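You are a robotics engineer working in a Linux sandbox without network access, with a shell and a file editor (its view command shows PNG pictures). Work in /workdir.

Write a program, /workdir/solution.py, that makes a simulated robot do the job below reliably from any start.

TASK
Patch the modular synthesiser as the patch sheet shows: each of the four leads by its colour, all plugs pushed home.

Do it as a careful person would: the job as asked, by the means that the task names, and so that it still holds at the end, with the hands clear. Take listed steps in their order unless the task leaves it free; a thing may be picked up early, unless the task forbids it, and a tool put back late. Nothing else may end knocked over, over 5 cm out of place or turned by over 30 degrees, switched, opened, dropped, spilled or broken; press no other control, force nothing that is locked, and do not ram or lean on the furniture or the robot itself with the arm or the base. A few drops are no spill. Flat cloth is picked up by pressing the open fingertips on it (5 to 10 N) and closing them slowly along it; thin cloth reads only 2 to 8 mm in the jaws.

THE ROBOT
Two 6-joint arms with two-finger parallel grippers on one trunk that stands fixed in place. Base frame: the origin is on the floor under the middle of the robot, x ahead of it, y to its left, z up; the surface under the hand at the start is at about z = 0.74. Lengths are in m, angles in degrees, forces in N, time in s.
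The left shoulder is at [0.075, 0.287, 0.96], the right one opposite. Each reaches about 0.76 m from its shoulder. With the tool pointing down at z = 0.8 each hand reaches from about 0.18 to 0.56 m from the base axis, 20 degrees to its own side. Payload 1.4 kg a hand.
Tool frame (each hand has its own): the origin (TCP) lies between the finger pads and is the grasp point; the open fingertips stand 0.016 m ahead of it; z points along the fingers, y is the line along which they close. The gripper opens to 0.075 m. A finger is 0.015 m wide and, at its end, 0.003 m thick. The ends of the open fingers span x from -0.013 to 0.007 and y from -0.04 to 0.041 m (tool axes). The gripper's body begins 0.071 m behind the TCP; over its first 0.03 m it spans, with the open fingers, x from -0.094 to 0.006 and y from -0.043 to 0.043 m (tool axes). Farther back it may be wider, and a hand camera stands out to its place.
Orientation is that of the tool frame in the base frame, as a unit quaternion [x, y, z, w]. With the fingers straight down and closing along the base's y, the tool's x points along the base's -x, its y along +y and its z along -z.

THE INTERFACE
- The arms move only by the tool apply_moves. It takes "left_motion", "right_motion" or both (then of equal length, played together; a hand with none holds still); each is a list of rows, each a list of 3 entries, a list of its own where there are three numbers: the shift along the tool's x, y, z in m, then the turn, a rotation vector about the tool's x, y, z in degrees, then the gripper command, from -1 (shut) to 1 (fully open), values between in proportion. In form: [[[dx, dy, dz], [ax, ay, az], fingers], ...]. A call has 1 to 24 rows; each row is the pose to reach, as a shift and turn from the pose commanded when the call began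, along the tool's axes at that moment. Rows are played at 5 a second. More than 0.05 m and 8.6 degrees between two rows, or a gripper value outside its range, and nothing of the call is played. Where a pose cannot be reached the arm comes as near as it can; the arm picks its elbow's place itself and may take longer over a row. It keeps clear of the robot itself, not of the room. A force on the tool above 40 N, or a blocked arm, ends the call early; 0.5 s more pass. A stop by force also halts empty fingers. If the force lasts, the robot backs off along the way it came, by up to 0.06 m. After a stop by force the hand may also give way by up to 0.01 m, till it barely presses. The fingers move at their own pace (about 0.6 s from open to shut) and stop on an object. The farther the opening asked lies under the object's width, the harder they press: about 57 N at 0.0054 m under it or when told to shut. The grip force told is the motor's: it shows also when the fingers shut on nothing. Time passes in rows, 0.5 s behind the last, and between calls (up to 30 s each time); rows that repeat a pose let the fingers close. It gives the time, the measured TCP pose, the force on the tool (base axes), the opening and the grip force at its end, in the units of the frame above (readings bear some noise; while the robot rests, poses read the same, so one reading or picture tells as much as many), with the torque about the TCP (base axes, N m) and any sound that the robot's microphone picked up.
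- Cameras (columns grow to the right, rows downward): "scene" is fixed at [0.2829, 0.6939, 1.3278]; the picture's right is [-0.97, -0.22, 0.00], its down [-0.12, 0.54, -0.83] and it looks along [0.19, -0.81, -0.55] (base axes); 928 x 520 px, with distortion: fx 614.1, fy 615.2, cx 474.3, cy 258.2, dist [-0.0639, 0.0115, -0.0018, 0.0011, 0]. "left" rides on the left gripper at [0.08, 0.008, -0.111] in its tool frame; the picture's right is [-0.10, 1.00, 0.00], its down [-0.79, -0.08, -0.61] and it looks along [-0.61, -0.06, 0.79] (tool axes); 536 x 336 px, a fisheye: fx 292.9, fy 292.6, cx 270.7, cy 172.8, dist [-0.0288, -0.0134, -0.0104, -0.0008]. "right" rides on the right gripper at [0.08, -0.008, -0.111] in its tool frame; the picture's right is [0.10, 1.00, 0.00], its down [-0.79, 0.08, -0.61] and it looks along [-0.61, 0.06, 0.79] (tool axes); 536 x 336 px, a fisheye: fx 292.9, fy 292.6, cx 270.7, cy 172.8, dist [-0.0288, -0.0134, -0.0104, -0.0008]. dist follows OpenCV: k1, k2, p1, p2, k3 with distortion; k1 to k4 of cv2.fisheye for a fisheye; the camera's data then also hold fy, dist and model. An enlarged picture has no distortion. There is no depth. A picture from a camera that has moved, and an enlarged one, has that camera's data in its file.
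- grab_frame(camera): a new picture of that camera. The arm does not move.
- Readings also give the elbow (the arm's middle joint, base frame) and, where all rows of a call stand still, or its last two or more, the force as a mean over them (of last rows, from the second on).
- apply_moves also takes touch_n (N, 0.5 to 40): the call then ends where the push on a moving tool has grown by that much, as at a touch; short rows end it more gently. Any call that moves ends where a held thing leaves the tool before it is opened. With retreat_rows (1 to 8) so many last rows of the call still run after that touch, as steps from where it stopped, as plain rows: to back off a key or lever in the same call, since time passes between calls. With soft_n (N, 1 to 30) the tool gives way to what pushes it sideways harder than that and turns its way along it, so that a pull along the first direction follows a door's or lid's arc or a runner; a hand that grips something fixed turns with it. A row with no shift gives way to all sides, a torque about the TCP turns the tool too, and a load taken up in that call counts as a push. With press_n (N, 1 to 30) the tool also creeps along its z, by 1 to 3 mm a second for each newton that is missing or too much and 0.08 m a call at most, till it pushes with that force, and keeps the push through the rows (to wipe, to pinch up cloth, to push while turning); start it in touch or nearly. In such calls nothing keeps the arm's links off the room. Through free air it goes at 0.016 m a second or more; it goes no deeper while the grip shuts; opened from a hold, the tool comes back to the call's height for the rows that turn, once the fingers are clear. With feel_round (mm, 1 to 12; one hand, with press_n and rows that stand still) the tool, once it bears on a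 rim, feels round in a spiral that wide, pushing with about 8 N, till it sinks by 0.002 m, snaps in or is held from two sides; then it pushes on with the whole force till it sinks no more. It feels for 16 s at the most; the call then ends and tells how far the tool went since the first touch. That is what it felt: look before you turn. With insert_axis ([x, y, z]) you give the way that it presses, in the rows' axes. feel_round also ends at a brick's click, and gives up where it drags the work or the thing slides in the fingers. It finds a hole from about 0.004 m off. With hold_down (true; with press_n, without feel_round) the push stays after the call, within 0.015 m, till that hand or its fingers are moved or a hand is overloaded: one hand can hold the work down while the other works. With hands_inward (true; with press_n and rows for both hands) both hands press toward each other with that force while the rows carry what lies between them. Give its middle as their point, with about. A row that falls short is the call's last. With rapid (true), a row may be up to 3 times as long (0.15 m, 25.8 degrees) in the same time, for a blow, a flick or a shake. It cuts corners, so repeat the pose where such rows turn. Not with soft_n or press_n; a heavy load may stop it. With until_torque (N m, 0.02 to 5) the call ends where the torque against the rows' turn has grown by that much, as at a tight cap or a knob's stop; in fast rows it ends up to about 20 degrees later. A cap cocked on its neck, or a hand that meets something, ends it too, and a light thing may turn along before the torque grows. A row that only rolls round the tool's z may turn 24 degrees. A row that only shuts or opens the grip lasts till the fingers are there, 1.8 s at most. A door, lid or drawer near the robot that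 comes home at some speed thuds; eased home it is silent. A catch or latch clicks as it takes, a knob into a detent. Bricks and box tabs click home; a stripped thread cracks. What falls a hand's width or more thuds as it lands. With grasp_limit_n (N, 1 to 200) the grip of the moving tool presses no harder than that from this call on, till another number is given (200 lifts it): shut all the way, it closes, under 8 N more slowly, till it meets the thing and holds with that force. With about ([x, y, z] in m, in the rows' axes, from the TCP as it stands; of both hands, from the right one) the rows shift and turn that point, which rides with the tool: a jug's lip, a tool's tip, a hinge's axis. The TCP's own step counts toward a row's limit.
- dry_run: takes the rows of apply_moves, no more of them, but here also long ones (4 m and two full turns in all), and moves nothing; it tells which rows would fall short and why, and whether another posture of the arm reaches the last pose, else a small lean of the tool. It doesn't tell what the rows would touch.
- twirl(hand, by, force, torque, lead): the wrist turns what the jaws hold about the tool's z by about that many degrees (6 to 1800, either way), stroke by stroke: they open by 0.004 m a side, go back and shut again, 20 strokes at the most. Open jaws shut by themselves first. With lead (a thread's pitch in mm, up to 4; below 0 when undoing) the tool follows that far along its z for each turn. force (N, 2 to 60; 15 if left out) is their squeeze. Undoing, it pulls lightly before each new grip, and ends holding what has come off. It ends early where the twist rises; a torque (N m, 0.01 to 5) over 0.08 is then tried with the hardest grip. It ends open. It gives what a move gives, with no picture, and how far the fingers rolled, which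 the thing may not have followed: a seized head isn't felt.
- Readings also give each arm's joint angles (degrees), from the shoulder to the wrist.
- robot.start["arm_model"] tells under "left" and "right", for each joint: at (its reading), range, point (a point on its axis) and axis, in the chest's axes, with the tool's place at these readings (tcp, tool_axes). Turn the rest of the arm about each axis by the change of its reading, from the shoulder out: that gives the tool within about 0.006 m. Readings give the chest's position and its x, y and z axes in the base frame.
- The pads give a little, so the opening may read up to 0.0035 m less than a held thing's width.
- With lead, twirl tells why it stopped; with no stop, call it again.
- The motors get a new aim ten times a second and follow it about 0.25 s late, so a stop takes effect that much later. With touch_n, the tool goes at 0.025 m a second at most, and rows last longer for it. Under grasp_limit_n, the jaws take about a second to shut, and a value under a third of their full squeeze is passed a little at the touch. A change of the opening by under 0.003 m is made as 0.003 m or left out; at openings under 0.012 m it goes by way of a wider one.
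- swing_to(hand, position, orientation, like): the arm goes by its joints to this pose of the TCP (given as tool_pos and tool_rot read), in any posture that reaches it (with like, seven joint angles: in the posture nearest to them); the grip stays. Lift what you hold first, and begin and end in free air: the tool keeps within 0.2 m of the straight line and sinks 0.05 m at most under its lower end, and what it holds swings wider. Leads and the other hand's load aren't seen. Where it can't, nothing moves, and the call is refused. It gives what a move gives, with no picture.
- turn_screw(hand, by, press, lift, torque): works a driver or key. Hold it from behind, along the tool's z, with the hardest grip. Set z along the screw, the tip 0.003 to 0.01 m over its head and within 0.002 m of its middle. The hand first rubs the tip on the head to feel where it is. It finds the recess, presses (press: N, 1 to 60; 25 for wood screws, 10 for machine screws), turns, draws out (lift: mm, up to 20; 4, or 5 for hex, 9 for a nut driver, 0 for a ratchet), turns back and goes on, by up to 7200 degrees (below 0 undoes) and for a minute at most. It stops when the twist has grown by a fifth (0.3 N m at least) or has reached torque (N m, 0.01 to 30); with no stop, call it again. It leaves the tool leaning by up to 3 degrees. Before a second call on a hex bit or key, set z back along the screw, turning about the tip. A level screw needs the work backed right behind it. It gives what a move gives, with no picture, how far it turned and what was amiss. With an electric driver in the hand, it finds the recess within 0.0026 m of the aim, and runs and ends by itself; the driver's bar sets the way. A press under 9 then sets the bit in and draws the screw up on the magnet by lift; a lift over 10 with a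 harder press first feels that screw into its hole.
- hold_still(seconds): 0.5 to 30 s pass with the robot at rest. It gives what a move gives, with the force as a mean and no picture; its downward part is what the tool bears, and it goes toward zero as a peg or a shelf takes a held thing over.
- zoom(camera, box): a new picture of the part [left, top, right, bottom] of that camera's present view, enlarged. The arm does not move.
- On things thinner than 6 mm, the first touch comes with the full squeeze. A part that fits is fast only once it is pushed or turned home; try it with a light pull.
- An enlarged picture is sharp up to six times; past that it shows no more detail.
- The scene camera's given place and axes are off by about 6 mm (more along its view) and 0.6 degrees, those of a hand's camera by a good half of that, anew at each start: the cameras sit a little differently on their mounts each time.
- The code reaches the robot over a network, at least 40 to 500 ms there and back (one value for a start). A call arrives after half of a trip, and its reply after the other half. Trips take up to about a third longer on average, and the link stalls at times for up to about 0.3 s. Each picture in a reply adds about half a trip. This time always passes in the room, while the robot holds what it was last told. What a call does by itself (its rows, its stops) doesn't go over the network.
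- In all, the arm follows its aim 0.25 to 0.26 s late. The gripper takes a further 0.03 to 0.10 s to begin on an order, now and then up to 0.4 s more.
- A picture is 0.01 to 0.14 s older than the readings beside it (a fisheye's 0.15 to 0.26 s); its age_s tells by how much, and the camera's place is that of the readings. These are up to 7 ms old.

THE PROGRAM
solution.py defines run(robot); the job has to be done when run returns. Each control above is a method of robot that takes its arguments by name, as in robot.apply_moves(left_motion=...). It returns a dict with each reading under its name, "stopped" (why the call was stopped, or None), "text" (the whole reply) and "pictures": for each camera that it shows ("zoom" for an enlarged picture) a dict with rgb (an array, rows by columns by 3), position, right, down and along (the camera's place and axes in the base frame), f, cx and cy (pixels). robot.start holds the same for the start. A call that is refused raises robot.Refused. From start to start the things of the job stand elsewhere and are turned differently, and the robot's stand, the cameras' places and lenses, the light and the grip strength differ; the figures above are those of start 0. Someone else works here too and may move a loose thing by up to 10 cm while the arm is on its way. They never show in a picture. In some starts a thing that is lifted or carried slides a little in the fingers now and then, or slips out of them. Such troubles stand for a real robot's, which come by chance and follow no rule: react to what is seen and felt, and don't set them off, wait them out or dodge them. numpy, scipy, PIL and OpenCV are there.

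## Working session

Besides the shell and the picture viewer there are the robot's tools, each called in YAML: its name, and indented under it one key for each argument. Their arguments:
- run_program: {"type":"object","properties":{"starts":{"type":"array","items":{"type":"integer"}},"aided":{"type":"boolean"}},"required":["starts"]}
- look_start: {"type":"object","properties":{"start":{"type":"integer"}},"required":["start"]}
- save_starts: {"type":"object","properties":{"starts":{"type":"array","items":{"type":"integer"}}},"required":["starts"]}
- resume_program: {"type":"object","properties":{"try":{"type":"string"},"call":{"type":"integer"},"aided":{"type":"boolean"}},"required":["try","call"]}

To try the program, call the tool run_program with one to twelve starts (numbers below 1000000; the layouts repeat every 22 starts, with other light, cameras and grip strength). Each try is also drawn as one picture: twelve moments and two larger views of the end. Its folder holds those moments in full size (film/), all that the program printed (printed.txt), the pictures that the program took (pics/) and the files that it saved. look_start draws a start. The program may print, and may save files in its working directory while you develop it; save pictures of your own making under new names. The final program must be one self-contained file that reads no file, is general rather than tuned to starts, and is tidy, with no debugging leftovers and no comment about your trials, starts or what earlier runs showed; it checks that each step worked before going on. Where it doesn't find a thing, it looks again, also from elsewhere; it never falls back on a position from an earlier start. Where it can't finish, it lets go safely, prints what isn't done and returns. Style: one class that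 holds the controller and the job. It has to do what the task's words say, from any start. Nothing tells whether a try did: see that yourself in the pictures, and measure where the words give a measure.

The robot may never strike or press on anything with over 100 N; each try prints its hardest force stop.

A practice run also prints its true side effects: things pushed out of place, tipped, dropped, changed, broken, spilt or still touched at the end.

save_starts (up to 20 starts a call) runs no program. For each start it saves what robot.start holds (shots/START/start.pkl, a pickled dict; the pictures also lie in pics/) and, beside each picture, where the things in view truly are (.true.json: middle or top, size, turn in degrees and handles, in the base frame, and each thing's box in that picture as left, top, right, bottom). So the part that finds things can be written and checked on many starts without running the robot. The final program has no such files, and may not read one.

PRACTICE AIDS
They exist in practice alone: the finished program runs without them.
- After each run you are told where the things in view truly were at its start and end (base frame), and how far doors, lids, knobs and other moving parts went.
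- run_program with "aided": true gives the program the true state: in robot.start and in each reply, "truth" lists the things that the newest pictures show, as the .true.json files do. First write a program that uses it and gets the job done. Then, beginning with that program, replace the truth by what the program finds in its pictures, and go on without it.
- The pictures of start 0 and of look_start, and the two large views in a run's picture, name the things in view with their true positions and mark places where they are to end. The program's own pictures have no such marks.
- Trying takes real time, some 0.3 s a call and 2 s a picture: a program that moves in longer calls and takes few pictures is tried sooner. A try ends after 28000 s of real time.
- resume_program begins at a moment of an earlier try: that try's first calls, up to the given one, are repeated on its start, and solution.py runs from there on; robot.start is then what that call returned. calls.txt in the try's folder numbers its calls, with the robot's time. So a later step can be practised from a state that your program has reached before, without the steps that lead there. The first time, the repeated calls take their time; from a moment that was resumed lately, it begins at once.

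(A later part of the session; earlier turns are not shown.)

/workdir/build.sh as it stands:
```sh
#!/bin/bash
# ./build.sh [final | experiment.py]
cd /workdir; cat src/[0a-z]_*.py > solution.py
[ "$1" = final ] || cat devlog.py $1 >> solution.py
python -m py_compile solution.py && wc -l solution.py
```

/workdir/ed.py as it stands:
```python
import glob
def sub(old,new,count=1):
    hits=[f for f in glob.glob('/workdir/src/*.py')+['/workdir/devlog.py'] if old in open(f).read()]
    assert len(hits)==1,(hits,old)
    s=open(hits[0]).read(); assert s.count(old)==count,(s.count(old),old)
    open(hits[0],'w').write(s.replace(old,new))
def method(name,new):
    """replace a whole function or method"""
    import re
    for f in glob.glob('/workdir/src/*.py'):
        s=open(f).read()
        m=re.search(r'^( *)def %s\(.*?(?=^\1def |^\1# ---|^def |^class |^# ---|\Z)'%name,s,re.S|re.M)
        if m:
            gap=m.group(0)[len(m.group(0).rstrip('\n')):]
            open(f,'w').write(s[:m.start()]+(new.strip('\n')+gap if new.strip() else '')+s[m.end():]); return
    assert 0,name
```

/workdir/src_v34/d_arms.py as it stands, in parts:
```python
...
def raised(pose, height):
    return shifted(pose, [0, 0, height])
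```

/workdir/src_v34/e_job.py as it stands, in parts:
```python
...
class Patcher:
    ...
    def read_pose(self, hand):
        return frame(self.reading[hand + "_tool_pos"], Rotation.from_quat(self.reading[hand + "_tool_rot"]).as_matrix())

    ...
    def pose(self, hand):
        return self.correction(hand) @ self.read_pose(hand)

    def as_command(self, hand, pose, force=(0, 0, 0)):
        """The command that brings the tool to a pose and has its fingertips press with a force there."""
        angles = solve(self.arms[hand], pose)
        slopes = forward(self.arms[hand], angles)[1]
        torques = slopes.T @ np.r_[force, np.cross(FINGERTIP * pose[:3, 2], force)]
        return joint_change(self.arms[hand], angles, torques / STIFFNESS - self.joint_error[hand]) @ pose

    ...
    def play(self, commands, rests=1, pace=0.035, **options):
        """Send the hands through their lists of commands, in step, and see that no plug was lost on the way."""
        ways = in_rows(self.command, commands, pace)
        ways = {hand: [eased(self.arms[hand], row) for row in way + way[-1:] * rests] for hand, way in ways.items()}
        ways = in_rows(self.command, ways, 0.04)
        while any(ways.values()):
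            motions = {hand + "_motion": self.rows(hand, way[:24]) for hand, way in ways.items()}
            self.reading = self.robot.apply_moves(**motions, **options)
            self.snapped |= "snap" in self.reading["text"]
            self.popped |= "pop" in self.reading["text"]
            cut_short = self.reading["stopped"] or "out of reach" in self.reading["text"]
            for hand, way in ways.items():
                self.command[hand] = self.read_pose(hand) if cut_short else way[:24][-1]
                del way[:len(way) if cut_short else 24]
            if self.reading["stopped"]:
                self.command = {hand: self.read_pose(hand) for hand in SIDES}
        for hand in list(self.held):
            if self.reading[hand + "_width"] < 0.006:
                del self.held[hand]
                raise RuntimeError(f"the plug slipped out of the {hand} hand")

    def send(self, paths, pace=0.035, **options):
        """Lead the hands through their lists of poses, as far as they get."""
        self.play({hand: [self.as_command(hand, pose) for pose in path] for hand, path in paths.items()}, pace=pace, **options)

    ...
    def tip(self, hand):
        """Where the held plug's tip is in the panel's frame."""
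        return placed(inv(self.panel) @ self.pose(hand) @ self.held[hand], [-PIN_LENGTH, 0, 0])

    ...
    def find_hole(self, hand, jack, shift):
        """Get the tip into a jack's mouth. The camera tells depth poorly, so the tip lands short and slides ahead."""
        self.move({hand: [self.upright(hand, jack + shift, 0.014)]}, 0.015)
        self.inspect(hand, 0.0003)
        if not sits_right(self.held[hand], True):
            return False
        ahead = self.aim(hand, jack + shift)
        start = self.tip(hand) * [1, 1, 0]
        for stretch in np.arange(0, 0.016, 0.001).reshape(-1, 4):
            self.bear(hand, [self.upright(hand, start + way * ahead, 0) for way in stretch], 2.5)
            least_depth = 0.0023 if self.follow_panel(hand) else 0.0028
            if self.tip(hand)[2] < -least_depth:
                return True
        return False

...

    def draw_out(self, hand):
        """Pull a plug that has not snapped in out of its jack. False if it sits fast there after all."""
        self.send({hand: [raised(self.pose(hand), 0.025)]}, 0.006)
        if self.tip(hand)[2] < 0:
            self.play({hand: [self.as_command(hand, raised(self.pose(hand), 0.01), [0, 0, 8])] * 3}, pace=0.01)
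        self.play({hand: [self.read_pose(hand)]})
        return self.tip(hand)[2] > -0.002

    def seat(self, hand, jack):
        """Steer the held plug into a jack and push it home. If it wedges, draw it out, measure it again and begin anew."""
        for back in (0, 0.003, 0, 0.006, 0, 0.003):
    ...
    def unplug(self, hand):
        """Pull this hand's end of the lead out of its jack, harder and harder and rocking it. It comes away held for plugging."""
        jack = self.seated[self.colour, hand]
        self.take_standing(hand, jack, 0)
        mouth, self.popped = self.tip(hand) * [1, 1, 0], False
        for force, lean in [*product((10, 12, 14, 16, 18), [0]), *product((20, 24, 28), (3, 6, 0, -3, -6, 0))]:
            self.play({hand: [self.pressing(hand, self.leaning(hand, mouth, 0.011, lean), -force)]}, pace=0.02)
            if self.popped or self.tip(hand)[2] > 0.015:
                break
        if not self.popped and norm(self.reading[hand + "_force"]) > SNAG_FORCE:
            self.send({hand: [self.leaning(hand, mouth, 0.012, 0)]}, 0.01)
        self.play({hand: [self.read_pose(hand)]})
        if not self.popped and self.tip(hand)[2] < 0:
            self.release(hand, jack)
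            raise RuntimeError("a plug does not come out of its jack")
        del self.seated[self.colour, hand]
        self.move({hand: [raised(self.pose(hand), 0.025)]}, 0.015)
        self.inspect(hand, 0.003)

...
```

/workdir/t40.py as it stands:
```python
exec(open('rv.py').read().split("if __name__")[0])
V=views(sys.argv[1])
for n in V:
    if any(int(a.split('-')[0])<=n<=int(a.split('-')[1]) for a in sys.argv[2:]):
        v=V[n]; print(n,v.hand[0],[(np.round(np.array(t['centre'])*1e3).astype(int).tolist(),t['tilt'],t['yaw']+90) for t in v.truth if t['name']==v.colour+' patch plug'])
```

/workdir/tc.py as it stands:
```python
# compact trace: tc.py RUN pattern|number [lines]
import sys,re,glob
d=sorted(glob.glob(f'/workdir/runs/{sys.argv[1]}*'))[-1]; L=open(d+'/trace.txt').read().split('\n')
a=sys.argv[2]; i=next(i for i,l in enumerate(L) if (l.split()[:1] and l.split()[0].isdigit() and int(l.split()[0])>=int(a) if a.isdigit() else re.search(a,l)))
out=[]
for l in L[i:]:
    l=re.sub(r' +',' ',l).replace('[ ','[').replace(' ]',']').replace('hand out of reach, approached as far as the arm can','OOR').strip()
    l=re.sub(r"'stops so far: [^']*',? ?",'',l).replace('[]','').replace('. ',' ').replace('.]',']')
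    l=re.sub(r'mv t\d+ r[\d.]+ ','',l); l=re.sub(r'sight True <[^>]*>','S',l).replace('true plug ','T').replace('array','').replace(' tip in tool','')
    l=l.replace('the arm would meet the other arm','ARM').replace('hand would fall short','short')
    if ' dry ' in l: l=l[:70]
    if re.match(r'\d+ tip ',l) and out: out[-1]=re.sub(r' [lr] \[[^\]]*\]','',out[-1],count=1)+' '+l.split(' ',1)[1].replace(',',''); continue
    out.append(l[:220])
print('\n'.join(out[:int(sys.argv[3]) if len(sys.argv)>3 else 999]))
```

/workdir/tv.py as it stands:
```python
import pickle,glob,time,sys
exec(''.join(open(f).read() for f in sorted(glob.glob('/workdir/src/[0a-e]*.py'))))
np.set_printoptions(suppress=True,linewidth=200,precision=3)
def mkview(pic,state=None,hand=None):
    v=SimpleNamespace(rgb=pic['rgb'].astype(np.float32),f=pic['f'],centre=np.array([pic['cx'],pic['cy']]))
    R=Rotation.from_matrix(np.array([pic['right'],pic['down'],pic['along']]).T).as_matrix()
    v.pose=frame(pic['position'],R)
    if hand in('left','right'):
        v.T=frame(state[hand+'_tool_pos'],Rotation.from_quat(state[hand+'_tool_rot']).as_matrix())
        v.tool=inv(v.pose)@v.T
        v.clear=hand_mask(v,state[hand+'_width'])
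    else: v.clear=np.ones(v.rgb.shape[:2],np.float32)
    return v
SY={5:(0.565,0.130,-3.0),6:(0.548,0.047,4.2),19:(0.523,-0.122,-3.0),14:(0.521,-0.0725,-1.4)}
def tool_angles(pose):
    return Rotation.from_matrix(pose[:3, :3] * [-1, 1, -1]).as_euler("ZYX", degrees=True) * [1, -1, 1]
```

```bash
cd /workdir && python tc.py 043_start306 125 44 | cut -c1-150; echo; python tc.py 043_start306 298 30 | cut -c1-150; echo;  python tc.py 043_start302 131 8 | cut -c1-220
```

```text
125 3 r [488.3 146.6 829] [16.4 65.2 8.5] F[-1.4 -1.3 0.9] w22.0 g0
126 4 r [489.1 145.2 829] [16.1 65.2 8.5] F[-1.4 -0.4 1.1] w9.2 g58
127 7 [15.7 65.6 9.1] F[2.3 1.4 -8.8] w9.2 g58 tip [-10.1 75.9 -9] (([505. 143. 808]) 0)
128 3 [15.5 65.6 9.4] F[1.8 0.5 -12.5] w9.2 g58 tip [-9.8 76.2 -7.7] (([505. 143. 808]) 0)
129 3 [15.7 65.8 9.1] F[1.8 1.8 -13] w9.2 g58 tip [-9.7 76.4 -6.7] (([505. 143. 808]) 1)
130 3 [15.4 65.7 9.3] F[1.9 0.9 -13.9] w9.2 g58 tip [-9.5 76.5 -6.2] (([505. 143. 808]) 1)
131 3 [15.8 65.9 8.9] F[3.1 1.3 -17.3] w9.2 g58 tip [-8.6 76.9 -4.1] (([505. 143. 809]) 1)
132 2 [17.2 63.3 7.3] F[-0.7 -2.6 -18.1] w9.2 g58 tip [-9.7 76.2 -3.6] (([505. 143. 810]) 3)
133 2 r [493.6 148 842] [16.7 60.5 7.4] F[-1.8 -1.8 -16.4] w9.0 g58
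134 5 [18.4 65.5 5] F[-3.5 -1.8 -4.7] w9.0 g58 tip [-10.5 73.4 -7.4] (([502. 143. 810]) 2)
135 4 [15.3 67.9 8.9] F[0.5 -0.3 -10.6] w9.0 g58 tip [-11.3 75.1 -5.3] (([502. 142. 810]) 3)
136 2 [14.1 70.3 10.8] F[3.2 2.4 -11.8] w8.8 g58 tip [-10.8 75.8 -5.5] (([502. 142. 810]) 3)
137 4 [16.7 66.1 7.6] F[-3.6 -5.2 -14.4] w8.8 g58 tip [-9.8 76 -3.2] (([503. 143. 810]) 2)
138 2 r [490.7 147.2 841.2] [16.6 63.2 7.5] F[-0.8 -2.9 -16] w8.8 g58
139 2 r [493.8 147.7 843.9] [16.1 60.6 7.8] F[-2.9 -4.7 -15.5] w8.8 g58
140 5 [18.1 65.2 6] F[-4.6 -3.6 -5] w8.8 g58 tip [-13 74.7 -7] (([502. 142. 811]) 1)
141 4 [15.2 68 9.2] F[-0.6 -0.9 -10.2] w8.8 g58 tip [-12 74.7 -4.3] (([501. 142. 811]) 2)
142 2 [14.1 70.4 10.7] F[0.6 0.1 -10.6] w8.8 g58 tip [-12.1 75.4 -4.2] (([500. 141. 811]) 4)
143 3 [16.9 66.5 7.3] F[-0.3 -2.7 -15.9] w8.8 g58 tip [-10.7 75 -2.3] (([502. 142. 811]) 1)
144 2 r [489.1 146.9 841.5] [17.4 63.2 6.9] F[-1.7 -2.2 -17.1] w8.8 g58
145 2 r [493 147.7 844.2] [16.6 60.6 7.3] F[-0.6 -1.9 -16.6] w8.8 g58
146 5 [17.9 65.5 5.2] F[-5.9 -3.7 -2.9] w8.8 g58 tip [-11.4 73.1 -5.6] (([501. 142. 812]) 2)
147 4 [16.4 68.1 7.9] F[-1.7 -0.7 -10.1] w8.8 g58 tip [-11.3 74.1 -3.3] (([500. 142. 812]) 2)
148 2 [15 70.6 9.7] F[-1.1 -0.6 -8.5] w8.8 g58 tip [-12 74.3 -3.9] (([500. 141. 812]) 4)
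149 4 r [488.7 145.6 841.3] [17.7 65.9 6.4] F[-2.5 -2.3 -13.4] w8.8 g58
150 20 [17.5 64.3 7.3] F[-3.1 -2.9 2.5] w8.8 g57 tip [-14 72.7 -9.8] (([501. 142. 812]) 2)
151 2 [17.5 64.3 7.3] F[-1.8 -1.4 0.4] w8.8 g58 tip [-14.4 73.1 -9.4] (([501. 142. 812]) 2)
151 > release right [-12 75 0]
151 > let_go right
152 2 r [485.9 144.8 833.5] [17.4 64.3 7.5] F[-0.2 -1 -0.3] w17.8 g0
153 5 r [446.4 125.7 853.5] [18.4 63.9 6.5] F[0.2 -0.6 0.4] w17.8 g0
154 3 r [437.7 123.9 889.2] [18.7 63.5 6.3] F[0 -0.8 -1.5] w49.9 g0
154 > gap_under right [-12 75 0]
155 S
155 < gap_under 0.0042
155 > take_standing right [-12 75 0] 0.0042
155 > approach right [-12 75 0]
156 2 l [314.8 415.1 971.3] [1.7 -1.3 1.9] F[0.7 0 -1] w74.9 g0
157 3 r [444.5 140.9 873.5] [17.4 64.6 8.2] F[-0.1 -0.6 0.5] w49.9 g0
158 S
159 5 r [473.9 141 841.6] [16.6 65.4 9] F[1.1 1.9 -0.4] w21.8 g0
160 3 r [483.2 144.1 832] [17.8 64.8 8.1] F[-0.1 -2.1 0.9] w21.8 g0
161 4 r [483.9 142.9 831.4] [18.4 64.6 7.3] F[-2 -1.7 0.9] w8.8 g58
161 > push_home right 0

298 3 [18.4 65.8 7.9] F[-3 -2.6 -11.7] w8.8 g58  tip [-10 75.7 -6.6] (([498. 141. 808]) 1)
299 3 [18.4 65.9 7.9] F[-1.2 -2.9 -13.5] w8.8 g58  tip [-9.3 75.5 -5.9] (([498. 141. 808]) 1)
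300 2 [18.7 63.1 7.5] F[-0.9 -3.2 -15.8] w8.8 g58  tip [-9.8 75.4 -4.7] (([499. 141. 809]) 3)
301 2 [18.7 60.1 7.1] F[-6.8 -7.7 -15.3] w8.8 g58  tip [-9.2 74.7 -2.2] (([501. 141. 812]) 5)
302 6 [20.8 65 4.6] F[-5.2 -2.9 -2.6] w8.8 g58  tip [-11.1 72.7 -8.8] (([497. 141. 809]) 2)
303 4 [17.1 67.9 9.1] F[2.2 0.5 -10.8] w8.8 g58  tip [-11.3 74.8 -6.8] (([497. 140. 809]) 3)
304 2 [15.3 70.6 11.4] F[2.6 0.8 -10.3] w8.8 g58  tip [-10.2 75.6 -6.9] (([497. 140. 809]) 3)
305 4 [17.5 66.6 8.3] F[-5 -6.3 -12.5] w8.8 g58  tip [-7.9 74.2 -4.5] (([498. 141. 809]) 2)
306 2 [18.8 63.4 7.1] F[-1.1 -1.8 -15.5] w8.8 g58  tip [-10.2 75.1 -4.2] (([498. 141. 809]) 3)
307 2 r [486.6 145.3 842.9] [18.7 60.6 7.2] F[-1.9 -5.3 -18.3] w8.8 g58 
308 6 [20 65.1 5.3] F[-6.1 -5.9 -3] w8.8 g58  tip [-11 72.3 -8] (([496. 141. 809]) 2)
309 4 [17.2 67.8 8.8] F[0.9 0 -9.8] w8.8 g58  tip [-11.5 74.7 -5.9] (([496. 140. 809]) 3)
310 2 [15.4 70.5 11.1] F[1.6 1 -10.3] w8.8 g58  tip [-10.5 75.6 -5.5] (([496. 140. 809]) 3)
311 4 [18.5 66.6 7.7] F[-1.1 -1.6 -14.6] w8.8 g57  tip [-9.1 75.1 -3.3] (([497. 141. 810]) 2)
312 2 [18.6 63.3 7.4] F[-2 -2.2 -15.1] w8.8 g58  tip [-10.1 75.3 -3] (([498. 141. 810]) 4)
313 2 r [486.9 145.1 842.7] [18.7 60.4 7.3] F[-1.9 -2.4 -16.7] w8.8 g58 
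314 6 [20.1 65 5.5] F[-2.2 -0.7 -1.9] w8.8 g58  tip [-11.4 72.3 -7.7] (([496. 140. 810]) 2)
315 4 [18.5 67.7 7.5] F[-2.5 -1.9 -6.5] w8.8 g58  tip [-11.8 74.1 -5.9] (([496. 140. 810]) 3)
316 2 [16.5 70.5 9.8] F[-1.2 -3.4 -7.8] w8.8 g58  tip [-11 75.2 -5.8] (([496. 140. 810]) 3)
317 4 [18.7 66.5 7.1] F[-2.1 -2.8 -15.4] w8.8 g58  tip [-9.5 75.1 -3.1] (([497. 141. 810]) 2)
318 20 [19.2 64.3 7.2] F[-4.4 -4.5 3.4] w8.8 g58  tip [-13.6 72.5 -11.7] (([496. 140. 810]) 2)
319 2 [19.2 64.2 7.2] F[-2.2 -1.3 0.4] w8.8 g59  tip [-14.2 72.9 -11.4] (([496. 140. 810]) 3)
319 > release right [-12 75 0]
319 > let_go right
320 2 r [480.6 142.7 832.6] [19.2 64.2 7.2] F[-0.8 -2.2 0.6] w17.8 g0 
321 5 r [443 122.5 848.4] [20.2 63.7 6.2] F[0.2 1.5 -0.5] w17.8 g0 
322 2 r [433.7 123.1 883.6] [20.8 63.7 6.2] F[0.6 -0.2 -0.3] w49.9 g0 
322 > gap_under right [-12 75 0]
323 S
323 < gap_under 0.0019

131 3 r [536.1 85.2 805] [26 59.2 7] F[-1.8 -2.3 0.9] w21.7 g0
132 4 r [536.4 84.1 805.1] [25.7 59.1 7.1] F[-1.7 -1.5 2.3] w9.0 g54
133 7 [25.1 60 8.1] F[2.2 1.7 -10.5] w9.0 g54 tip [-9.7 76.7 -8.9] (([538. 94. 808]) 0)
134 3 [25.1 59.9 7.9] F[-2.8 -1.5 -8.8] w9.0 g54 tip [-9.4 76.5 -6.8] (([538. 94. 811]) 0)
135 3 r [562.1 107.7 885] [18.6 71.1 15.2] F[0.1 -0.2 1] w9.0 g54 stopped in row 3 (right hand): the arm was blocked; the commanded pose is now the measured one ['heard: pop', 'stopped in row 3 (right hand): the arm was 
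136 2 r [562.1 107.7 885] [18.3 71.1 15.3] F[0.3 0.2 -0.4] w9.0 g54 
137 3 r [560.5 105.1 896.4] [19.7 70.1 14] F[0.7 0.6 -0.5] w9.0 g54 
138 2 r [564.3 107.2 913.1] [17.1 71.4 16.1] F[-3.3 -2.3 0.1] w9.0 g54 
```

```bash
cd /workdir && python tc.py 043_start306 332 40 | cut -c1-170 | grep -v "^[0-9]* S" | head -32; for r in 043_start301 043_start302 043_start305 043_start306 043_start308; do python tc.py $r 0 | awk '/> unplug/{on=1} on&&/> take_standing/{next} on&&/pop/{print substr(prev,1,90); print substr($0,1,90); on=0} {prev=$0}'; done
```

```text
332 4 r [480.5 142.8 829.8] [19.8 65 7.4] F[-3.3 -3 2.2] w8.8 g58 
333 7 [19.7 65.5 7.4] F[-0.7 -1.7 -10.1] w8.8 g58  tip [-8.3 75.6 -7.9] (([496. 140. 810]) 1)
334 3 [19.7 65.5 7.4] F[-0.3 -1.5 -9.8] w8.8 g58  tip [-8.7 76.1 -7.5] (([496. 140. 810]) 1)
335 3 [19.6 65.7 7.6] F[-0.4 -1.1 -12.4] w8.8 g58  tip [-8.2 76.1 -6.5] (([496. 140. 810]) 1)
336 3 [19.4 65.9 7.7] F[-0.1 -2.5 -15.7] w8.8 g58  tip [-7.5 76.7 -4.7] (([496. 140. 810]) 1)
337 3 [19.5 66 7.5] F[0.6 -2.1 -15.8] w8.8 g58  tip [-7.3 76.6 -4.6] (([496. 140. 810]) 1)
338 2 [19.8 63.3 6.8] F[-6.5 -8.6 -14] w8.8 g58  tip [-7.7 76.2 -4.6] (([496. 140. 811]) 4)
339 2 r [486.6 145.7 842.3] [19.3 60.8 7.1] F[-1.3 -2.3 -15.6] w8.8 g58 
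340 5 [21 65.4 5.3] F[-3.1 -2.6 -3.8] w8.8 g58  tip [-7.5 74.9 -8.3] (([496. 141. 811]) 2)
341 4 [18.5 68.3 8.2] F[-1 -1.5 -9.8] w8.8 g58  tip [-7.8 76.4 -5.8] (([495. 140. 811]) 2)
342 2 [17 70.7 10.2] F[1.8 0.7 -10.2] w8.8 g58  tip [-7.7 76.4 -6.2] (([495. 140. 811]) 4)
343 4 [19.1 66.7 7.5] F[-1.4 -3.4 -15.9] w8.8 g58  tip [-6.7 76.7 -3.7] (([496. 140. 811]) 1)
344 2 [20.1 63.7 6.6] F[-0.1 -0.7 -16.3] w8.8 g58  tip [-7.6 76.4 -3.5] (([496. 141. 811]) 4)
345 2 r [487.1 146.1 842.5] [19.4 60.9 7.1] F[-1.8 -2.5 -15.9] w8.8 g58 
346 5 [20.8 65.4 5.2] F[-5.5 -5.1 -3.2] w8.8 g58  tip [-7.3 74.5 -7.5] (([495. 141. 811]) 2)
347 4 [18.8 68.6 7.9] F[-0.8 -0.6 -10] w8.8 g58  tip [-7.9 76 -5.3] (([494. 140. 811]) 2)
348 2 [17.2 70.9 9.9] F[0.9 0.3 -10.4] w8.8 g58  tip [-7.8 76.4 -5.1] (([494. 139. 811]) 4)
349 3 [19.5 66.6 7.1] F[-3.2 -3.9 -12.8] w8.8 g58  tip [-7.2 76.5 -3.4] (([495. 140. 812]) 1)
350 2 [20.2 63.5 6.4] F[-1.3 -2.7 -16.7] w8.8 g58  tip [-8 76.4 -3.3] (([496. 141. 812]) 4)
351 2 r [486.5 146.1 842] [19.7 61.1 6.7] F[-3 -4.5 -14] w8.8 g58 
352 5 [20.5 65.9 5.3] F[-4.3 -4.8 -5] w8.8 g58  tip [-6.9 75 -6.9] (([496. 141. 812]) 2)
353 4 [18.1 68.8 8.4] F[-1.1 -2.1 -8.4] w8.8 g58  tip [-7 76.6 -4.4] (([495. 140. 812]) 2)
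354 2 [16.6 71.3 10.1] F[1.1 0.4 -9.6] w8.8 g58  tip [-7.3 76.9 -4.2] (([495. 140. 812]) 4)
355 3 [19.7 67.1 6.6] F[-4.6 -4.8 -11.4] w8.8 g58  tip [-6.8 77 -2.4] (([496. 141. 813]) 1)
356 20 r [482 148.2 841.4] [17.9 66.5 9.9] F[-0.2 1.2 1.5] w8.8 g58 ['heard: pop', ]
357 2 r [482.2 149.7 843] [17.5 66.7 10.3] F[-0.8 -0.2 0.1] w8.8 g58 
358 3 r [481.7 149.9 857.9] [18.7 65.8 9] F[0.4 0.7 0.5] w8.8 g58 
359 2 r [482.4 150.9 870.3] [17.3 66.9 10.5] F[0.7 0.8 -0.4] w8.8 g57 
360 inspect True grip [10.8 0 -3.5] axis 27.0 0.0
360 > hoist right
361 2 l [316.8 416.9 969] [1.6 -1.5 1.9] F[-0.3 -0.8 -0.1] w74.9 g0 
361 > draw right [<[380 141.2 1030] h-180>]
438 2 [32.5 62.4 -3.8] F[0.1 0.7 -9.9] w9.6 g60 tip [-8.8 16.4 -8.3] (([542. -25. 810]) 0)
439 2 r [560 -15.8 875.1] [33.8 71.7 -4.7] F[-1.7 -1.5 -5] w9.6 g60 ['heard: pop']
134 3 [25.1 59.9 7.9] F[-2.8 -1.5 -8.8] w9.0 g54 tip [-9.4 76.5 -6.8] (([538. 94. 811]) 0)
135 3 r [562.1 107.7 885] [18.6 71.1 15.2] F[0.1 -0.2 1] w9.0 g54 stopped in row 3 (right 
544 3 [24.2 60.1 8.4] F[0.5 -0.1 -10.2] w9.0 g54  tip [-9.1 16.2 -7] (([546. 35. 810]) 1)
545 3 r [570.7 46.8 877.1] [19 71.6 14.4] F[-0.9 0.1 -3.7] w9.0 g54 ['heard: pop', ]
763 2 [-34.8 68.5 -0.4] F[2.4 -2.2 -12.4] w9.4 g60 tip [-12.4 -73.3 -5.5] (([503. -194. 81
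764 3 l [530.1 -226.4 999.9] [40.9 83.2 -77.4] F[-0.6 0.6 0.1] w9.4 g60 ['heard: pop']
355 3 [19.7 67.1 6.6] F[-4.6 -4.8 -11.4] w8.8 g58  tip [-6.8 77 -2.4] (([496. 141. 813]) 1
356 20 r [482 148.2 841.4] [17.9 66.5 9.9] F[-0.2 1.2 1.5] w8.8 g58 ['heard: pop', ]
713 2 [-18.6 66.3 -2.8] F[1.4 -1.1 -17.3] w9.5 g58  tip [-6.2 44.7 -6.4] (([498. 111. 809]
714 2 l [541.5 87.9 978] [77.1 87.6 -98.9] F[0.6 0 1] w9.5 g58 ['heard: pop', ]
499 6 [23.5 64.9 0.9] F[1.5 0.4 -9.2] w9.0 g57 tip [-10.6 14.9 -8.8] (([533. 4. 812]) 1)
500 2 r [549.5 19.4 895.2] [12.8 76.8 12.1] F[0 -0.8 -1.2] w9.0 g57 ['heard: pop']
```

```bash
cd /workdir && cat > t73.py <<'E'
import glob,re
for d in sorted(glob.glob('runs/03[2-9]*')+glob.glob('runs/04*')):
    try: L=open(d+'/trace.txt').read().split('\n')
    except: continue
    z={}; on=None
    for l in L:
        m=re.search(r'> draw_out (\w)',l)
        if m: on=m.group(1); z0=z.get(on); out=[]; n=l.split()[0]
        if ' mv ' in l:
            for h,p,F in re.findall(r' ([lr]) \[([^\]]*)\] \[[^\]]*\] F\[([^\]]*)\]',l):
                z[h]=float(p.split()[2])
                if h==on: out.append('%.0f(F%.0f)'%(z[h]-z0,float(F.split()[2])))
        if '< draw_out' in l: print(d[5:8]+d[-3:],n,*out,l.split()[-1][0],end=' | '); on=None
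E
python t73.py
```

```text
032128 393 21(F-0) 21(F-0) T | 032129 440 18(F-1) 19(F-0) T | 032129 463 17(F-0) 18(F0) T | 032136 424 24(F-1) 28(F2) T | 032145 466 23(F-0) 24(F0) T | 035220 611 20(F-0) 20(F-0) T | 036231 283 20(F-1) 20(F1) T | 036231 1078 21(F-1) 21(F1) T | 036232 715 20(F0) 20(F0) T | 036235 120 22(F-1) 21(F-1) T | 036235 403 19(F-0) 19(F-0) T | 036235 783 22(F0) 22(F1) T | 041243 355 21(F-0) 20(F1) T | 041243 386 21(F-1) 20(F0) T | 041243 443 11(F0) 9(F1) T | 041243 498 25(F-0) 25(F0) T | 043301 650 18(F-0) 17(F0) T | 043301 673 18(F-0) 18(F0) T | 043301 704 18(F-1) 17(F0) T | 043301 727 18(F-1) 17(F0) T | 043302 472 18(F-0) 16(F-0) T | 043302 710 5(F0) 4(F2) T | 043306 536 18(F-1) 16(F-1) T | 043306 881 17(F-1) 14(F-0) T | 043306 948 19(F-1) 17(F0) T | 
```

```bash
cd /workdir && cat > /tmp/p.py <<'E'
from ed import *
method("draw_out", '''
    def draw_out(self, hand):
        """Pull a plug that has not snapped in out of its jack. False if it sits fast there after all."""
        clear = self.pose(hand)[2, 3] + max(0.012, -self.tip(hand)[2])
        self.send({hand: [raised(self.pose(hand), 0.025)]}, 0.006)
        if self.pose(hand)[2, 3] < clear:
            self.play({hand: [self.as_command(hand, raised(self.pose(hand), 0.01), [0, 0, 8])] * 3}, pace=0.01)
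        self.play({hand: [self.read_pose(hand)]})
        return self.pose(hand)[2, 3] > clear - 0.002
''')
sub('''        for hand in list(self.held):
            if self.reading[hand + "_width"] < 0.006:
''','''        for hand in commands:
            if hand in self.held and self.reading[hand + "_width"] < 0.006:
''')
sub('''and see that no plug was lost on the way.''','''and see that they lost no plug on the way.''')
sub('''        start = self.tip(hand) * [1, 1, 0]
        for stretch''','''        if self.tip(hand)[2] > 0.009:
            return False
        start = self.tip(hand) * [1, 1, 0]
        for stretch''')
sub('''*product((20, 24, 28), (3, 6, 0, -3, -6, 0))]''','''*product((20, 24, *[28] * 6), (3, 6, 0, -3, -6, 0))]''')
E
PYTHONPATH=. python /tmp/p.py; python tc.py 043_start306 361 60 | cut -c1-170 | grep -v "^[0-9]* S" | head -50
```

```text
361 2 l [316.8 416.9 969] [1.6 -1.5 1.9] F[-0.3 -0.8 -0.1] w74.9 g0 
361 > draw right [<[380 141.2 1030] h-180>]
362 3 r [470.2 148.9 890.9] [14.1 61.2 10.8] F[-1.3 -2.2 -0.2] w8.8 g58 
363 3 r [456.9 150.9 910.6] [11.7 55.4 10.4] F[-1.8 -3.5 -1.3] w8.8 g58 
364 3 r [445.7 150.8 936.9] [8.4 50.2 10.6] F[-0.3 -1.3 -0.8] w8.8 g58 
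365 3 r [432.1 151.4 958.7] [6.1 44.6 9.3] F[-1.3 -1.6 -0.2] w8.8 g58 
366 3 r [420.1 149.5 977.9] [3.8 38.7 8.1] F[-2.4 -4.1 -2.5] w8.8 g58 
367 3 r [418.1 149.7 980.3] [3.3 37.8 7.9] F[-1.4 -2.5 0] w8.8 g58 ["right OOR: row 1 (row 1: the arm can't take that pose from this posture; short by 0.008 m and 2.0 deg
368 4 r [414.6 148.9 979.7] [3.2 37.3 7.6] F[0.3 -1.1 -0.1] w8.8 g58 ["right OOR: row 1 (row 1: the arm can't take that pose from this posture; short by 0.011 m and 3.0 d
369 6 r [413.1 147.4 983.4] [2.7 36.9 7.9] F[0.8 -0.2 -0.4] w8.8 g58 ["right OOR: row 1 (row 1: the arm can't take that pose from this posture; short by 0.011 m and 2.0 d
369 < draw True
369 > catch left
370 13 r [342.5 45.7 1129.7] [-20.8 -15.3 70.7] F[-0.6 -0.4 -1.2] w8.8 g58 
370 > locate_hanging left
372 16 l [390.7 113.9 914.5] [-85.4 55.4 2.3] F[1.3 0.5 0.5] w74.9 g0 
373 hanging None
375 6 l [341.3 94.9 917.4] [-56.6 57.4 0.3] F[1.1 0 0.3] w74.9 g0 
376 hanging None
378 5 l [304.1 57.8 919.4] [-28.9 57.9 -1.9] F[-0.3 0.2 -0.5] w74.9 g0 
379 hanging None
381 3 l [320.1 78.6 977.3] [-42.1 57.7 -0.9] F[-0.2 1 -0.6] w74.9 g0 
382 hanging None
384 5 l [361.7 105.6 976.8] [-70 56.6 2] F[-0.6 0.3 0.1] w74.9 g0 
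385 hanging None
387 5 l [408 111.8 942.8] [-95.3 55.2 1.8] F[2.5 1 -0.1] w74.9 g0 
388 hanging None
390 7 l [342.6 94.2 886.4] [-56.5 57.1 0.2] F[1 -0.5 -0.4] w74.9 g0 
391 hanging None
391 < locate_hanging 
392 2 l [342.7 94.2 886.5] [-56.9 57 0.8] F[0.5 0.1 0.1] w40.0 g0 
393 7 l [348.9 187.3 902.4] [-59.2 50.3 1.5] F[-0.7 0.1 0] w40.0 g0 
394 5 r [363.5 61.7 1131.5] [-45.7 -16.4 71.2] F[-1.5 -1.2 -2.2] w8.8 g58 
394 > locate_hanging left
396 5 l [392.3 110.4 912.8] [-85.4 55.6 2.5] F[-0.4 -0.7 0.8] w74.9 g0 
397 hanging None
399 6 l [342.1 92.4 915.2] [-56.5 57 0.6] F[0.4 0 0.4] w74.9 g0 
400 hanging None
402 5 l [305.6 56.5 918.2] [-28.6 58.2 -2] F[0.5 -0.5 -0.3] w74.9 g0 
403 hanging None
405 3 l [320.9 76.2 976.6] [-42.3 58 -0.8] F[0.5 -0.6 -0.9] w74.9 g0 
406 hanging None
408 5 l [362.6 102.8 974] [-69.7 56.5 2.1] F[-0.7 1 0.3] w74.9 g0 
409 hanging None
411 5 l [407.4 111.8 940.5] [-95.1 55.1 1.9] F[-0.5 0.3 -0.1] w74.9 g0 
412 hanging None
414 7 l [341.1 93.5 885.6] [-56.4 57.1 -0] F[0.8 0.2 1] w74.9 g0 
415 hanging None
415 < locate_hanging 
416 2 l [340.8 92.8 885.3] [-57 56.9 0.6] F[0.6 -0.1 -0.7] w40.0 g0 
417 7 l [345.7 187.8 903.4] [-59.6 50.6 1.9] F[-1.1 -1.2 -0.7] w40.0 g0 
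```

```bash
cd /workdir && python rv.py 043_start306 4 360 360 373 376 379 382 397 421 493 && python t40.py 043_start306 355-376 | head; grep -E "^(360|373|490) " runs/043_start306/calls.txt; ls runs/043_start306/film
```

```text
[360, 373, 376, 379, 382, 397, 421, 493]
360 r [([498, 149, 850], 1, -84.0), ([444, 153, 823], 32, -80.0)]
373 l [([345, 58, 1115], 94, -40.0), ([372, 36, 1080], 10, 267.0)]
376 l [([345, 58, 1115], 94, -40.0), ([372, 36, 1080], 10, 267.0)]
360 523.5 s zoom
373 543.0 s zoom
490 663.0 s apply_moves
00_0s.png
01_48s.png
02_96s.png
03_157s.png
04_244s.png
05_377s.png
06_522s.png
07_680s.png
08_839s.png
09_1037s.png
10_1279s.png
11_1554s.png
```

View /workdir/view/m.png

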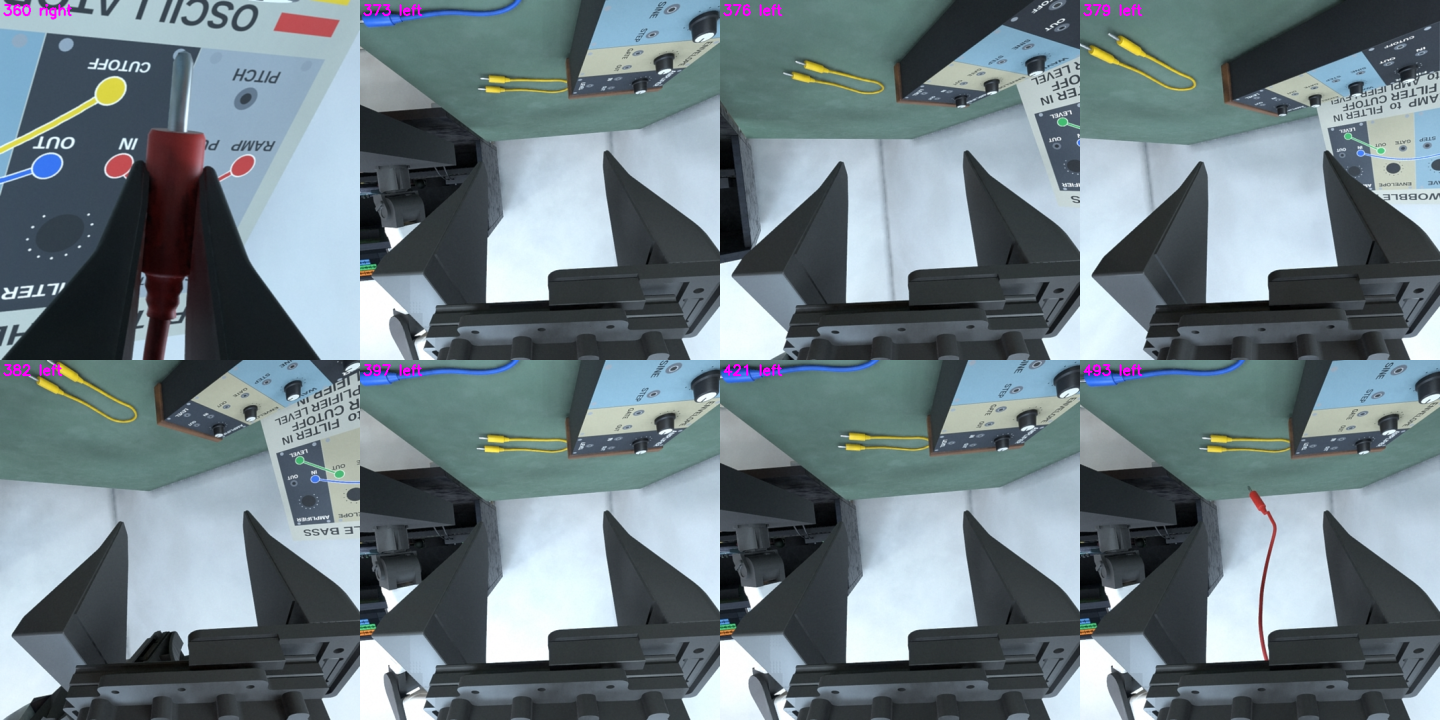

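```bash
cd /workdir && rm -rf src_v35 && cp -r src src_v35 && ./build.sh x7.py
```

```text
1889 solution.py
```

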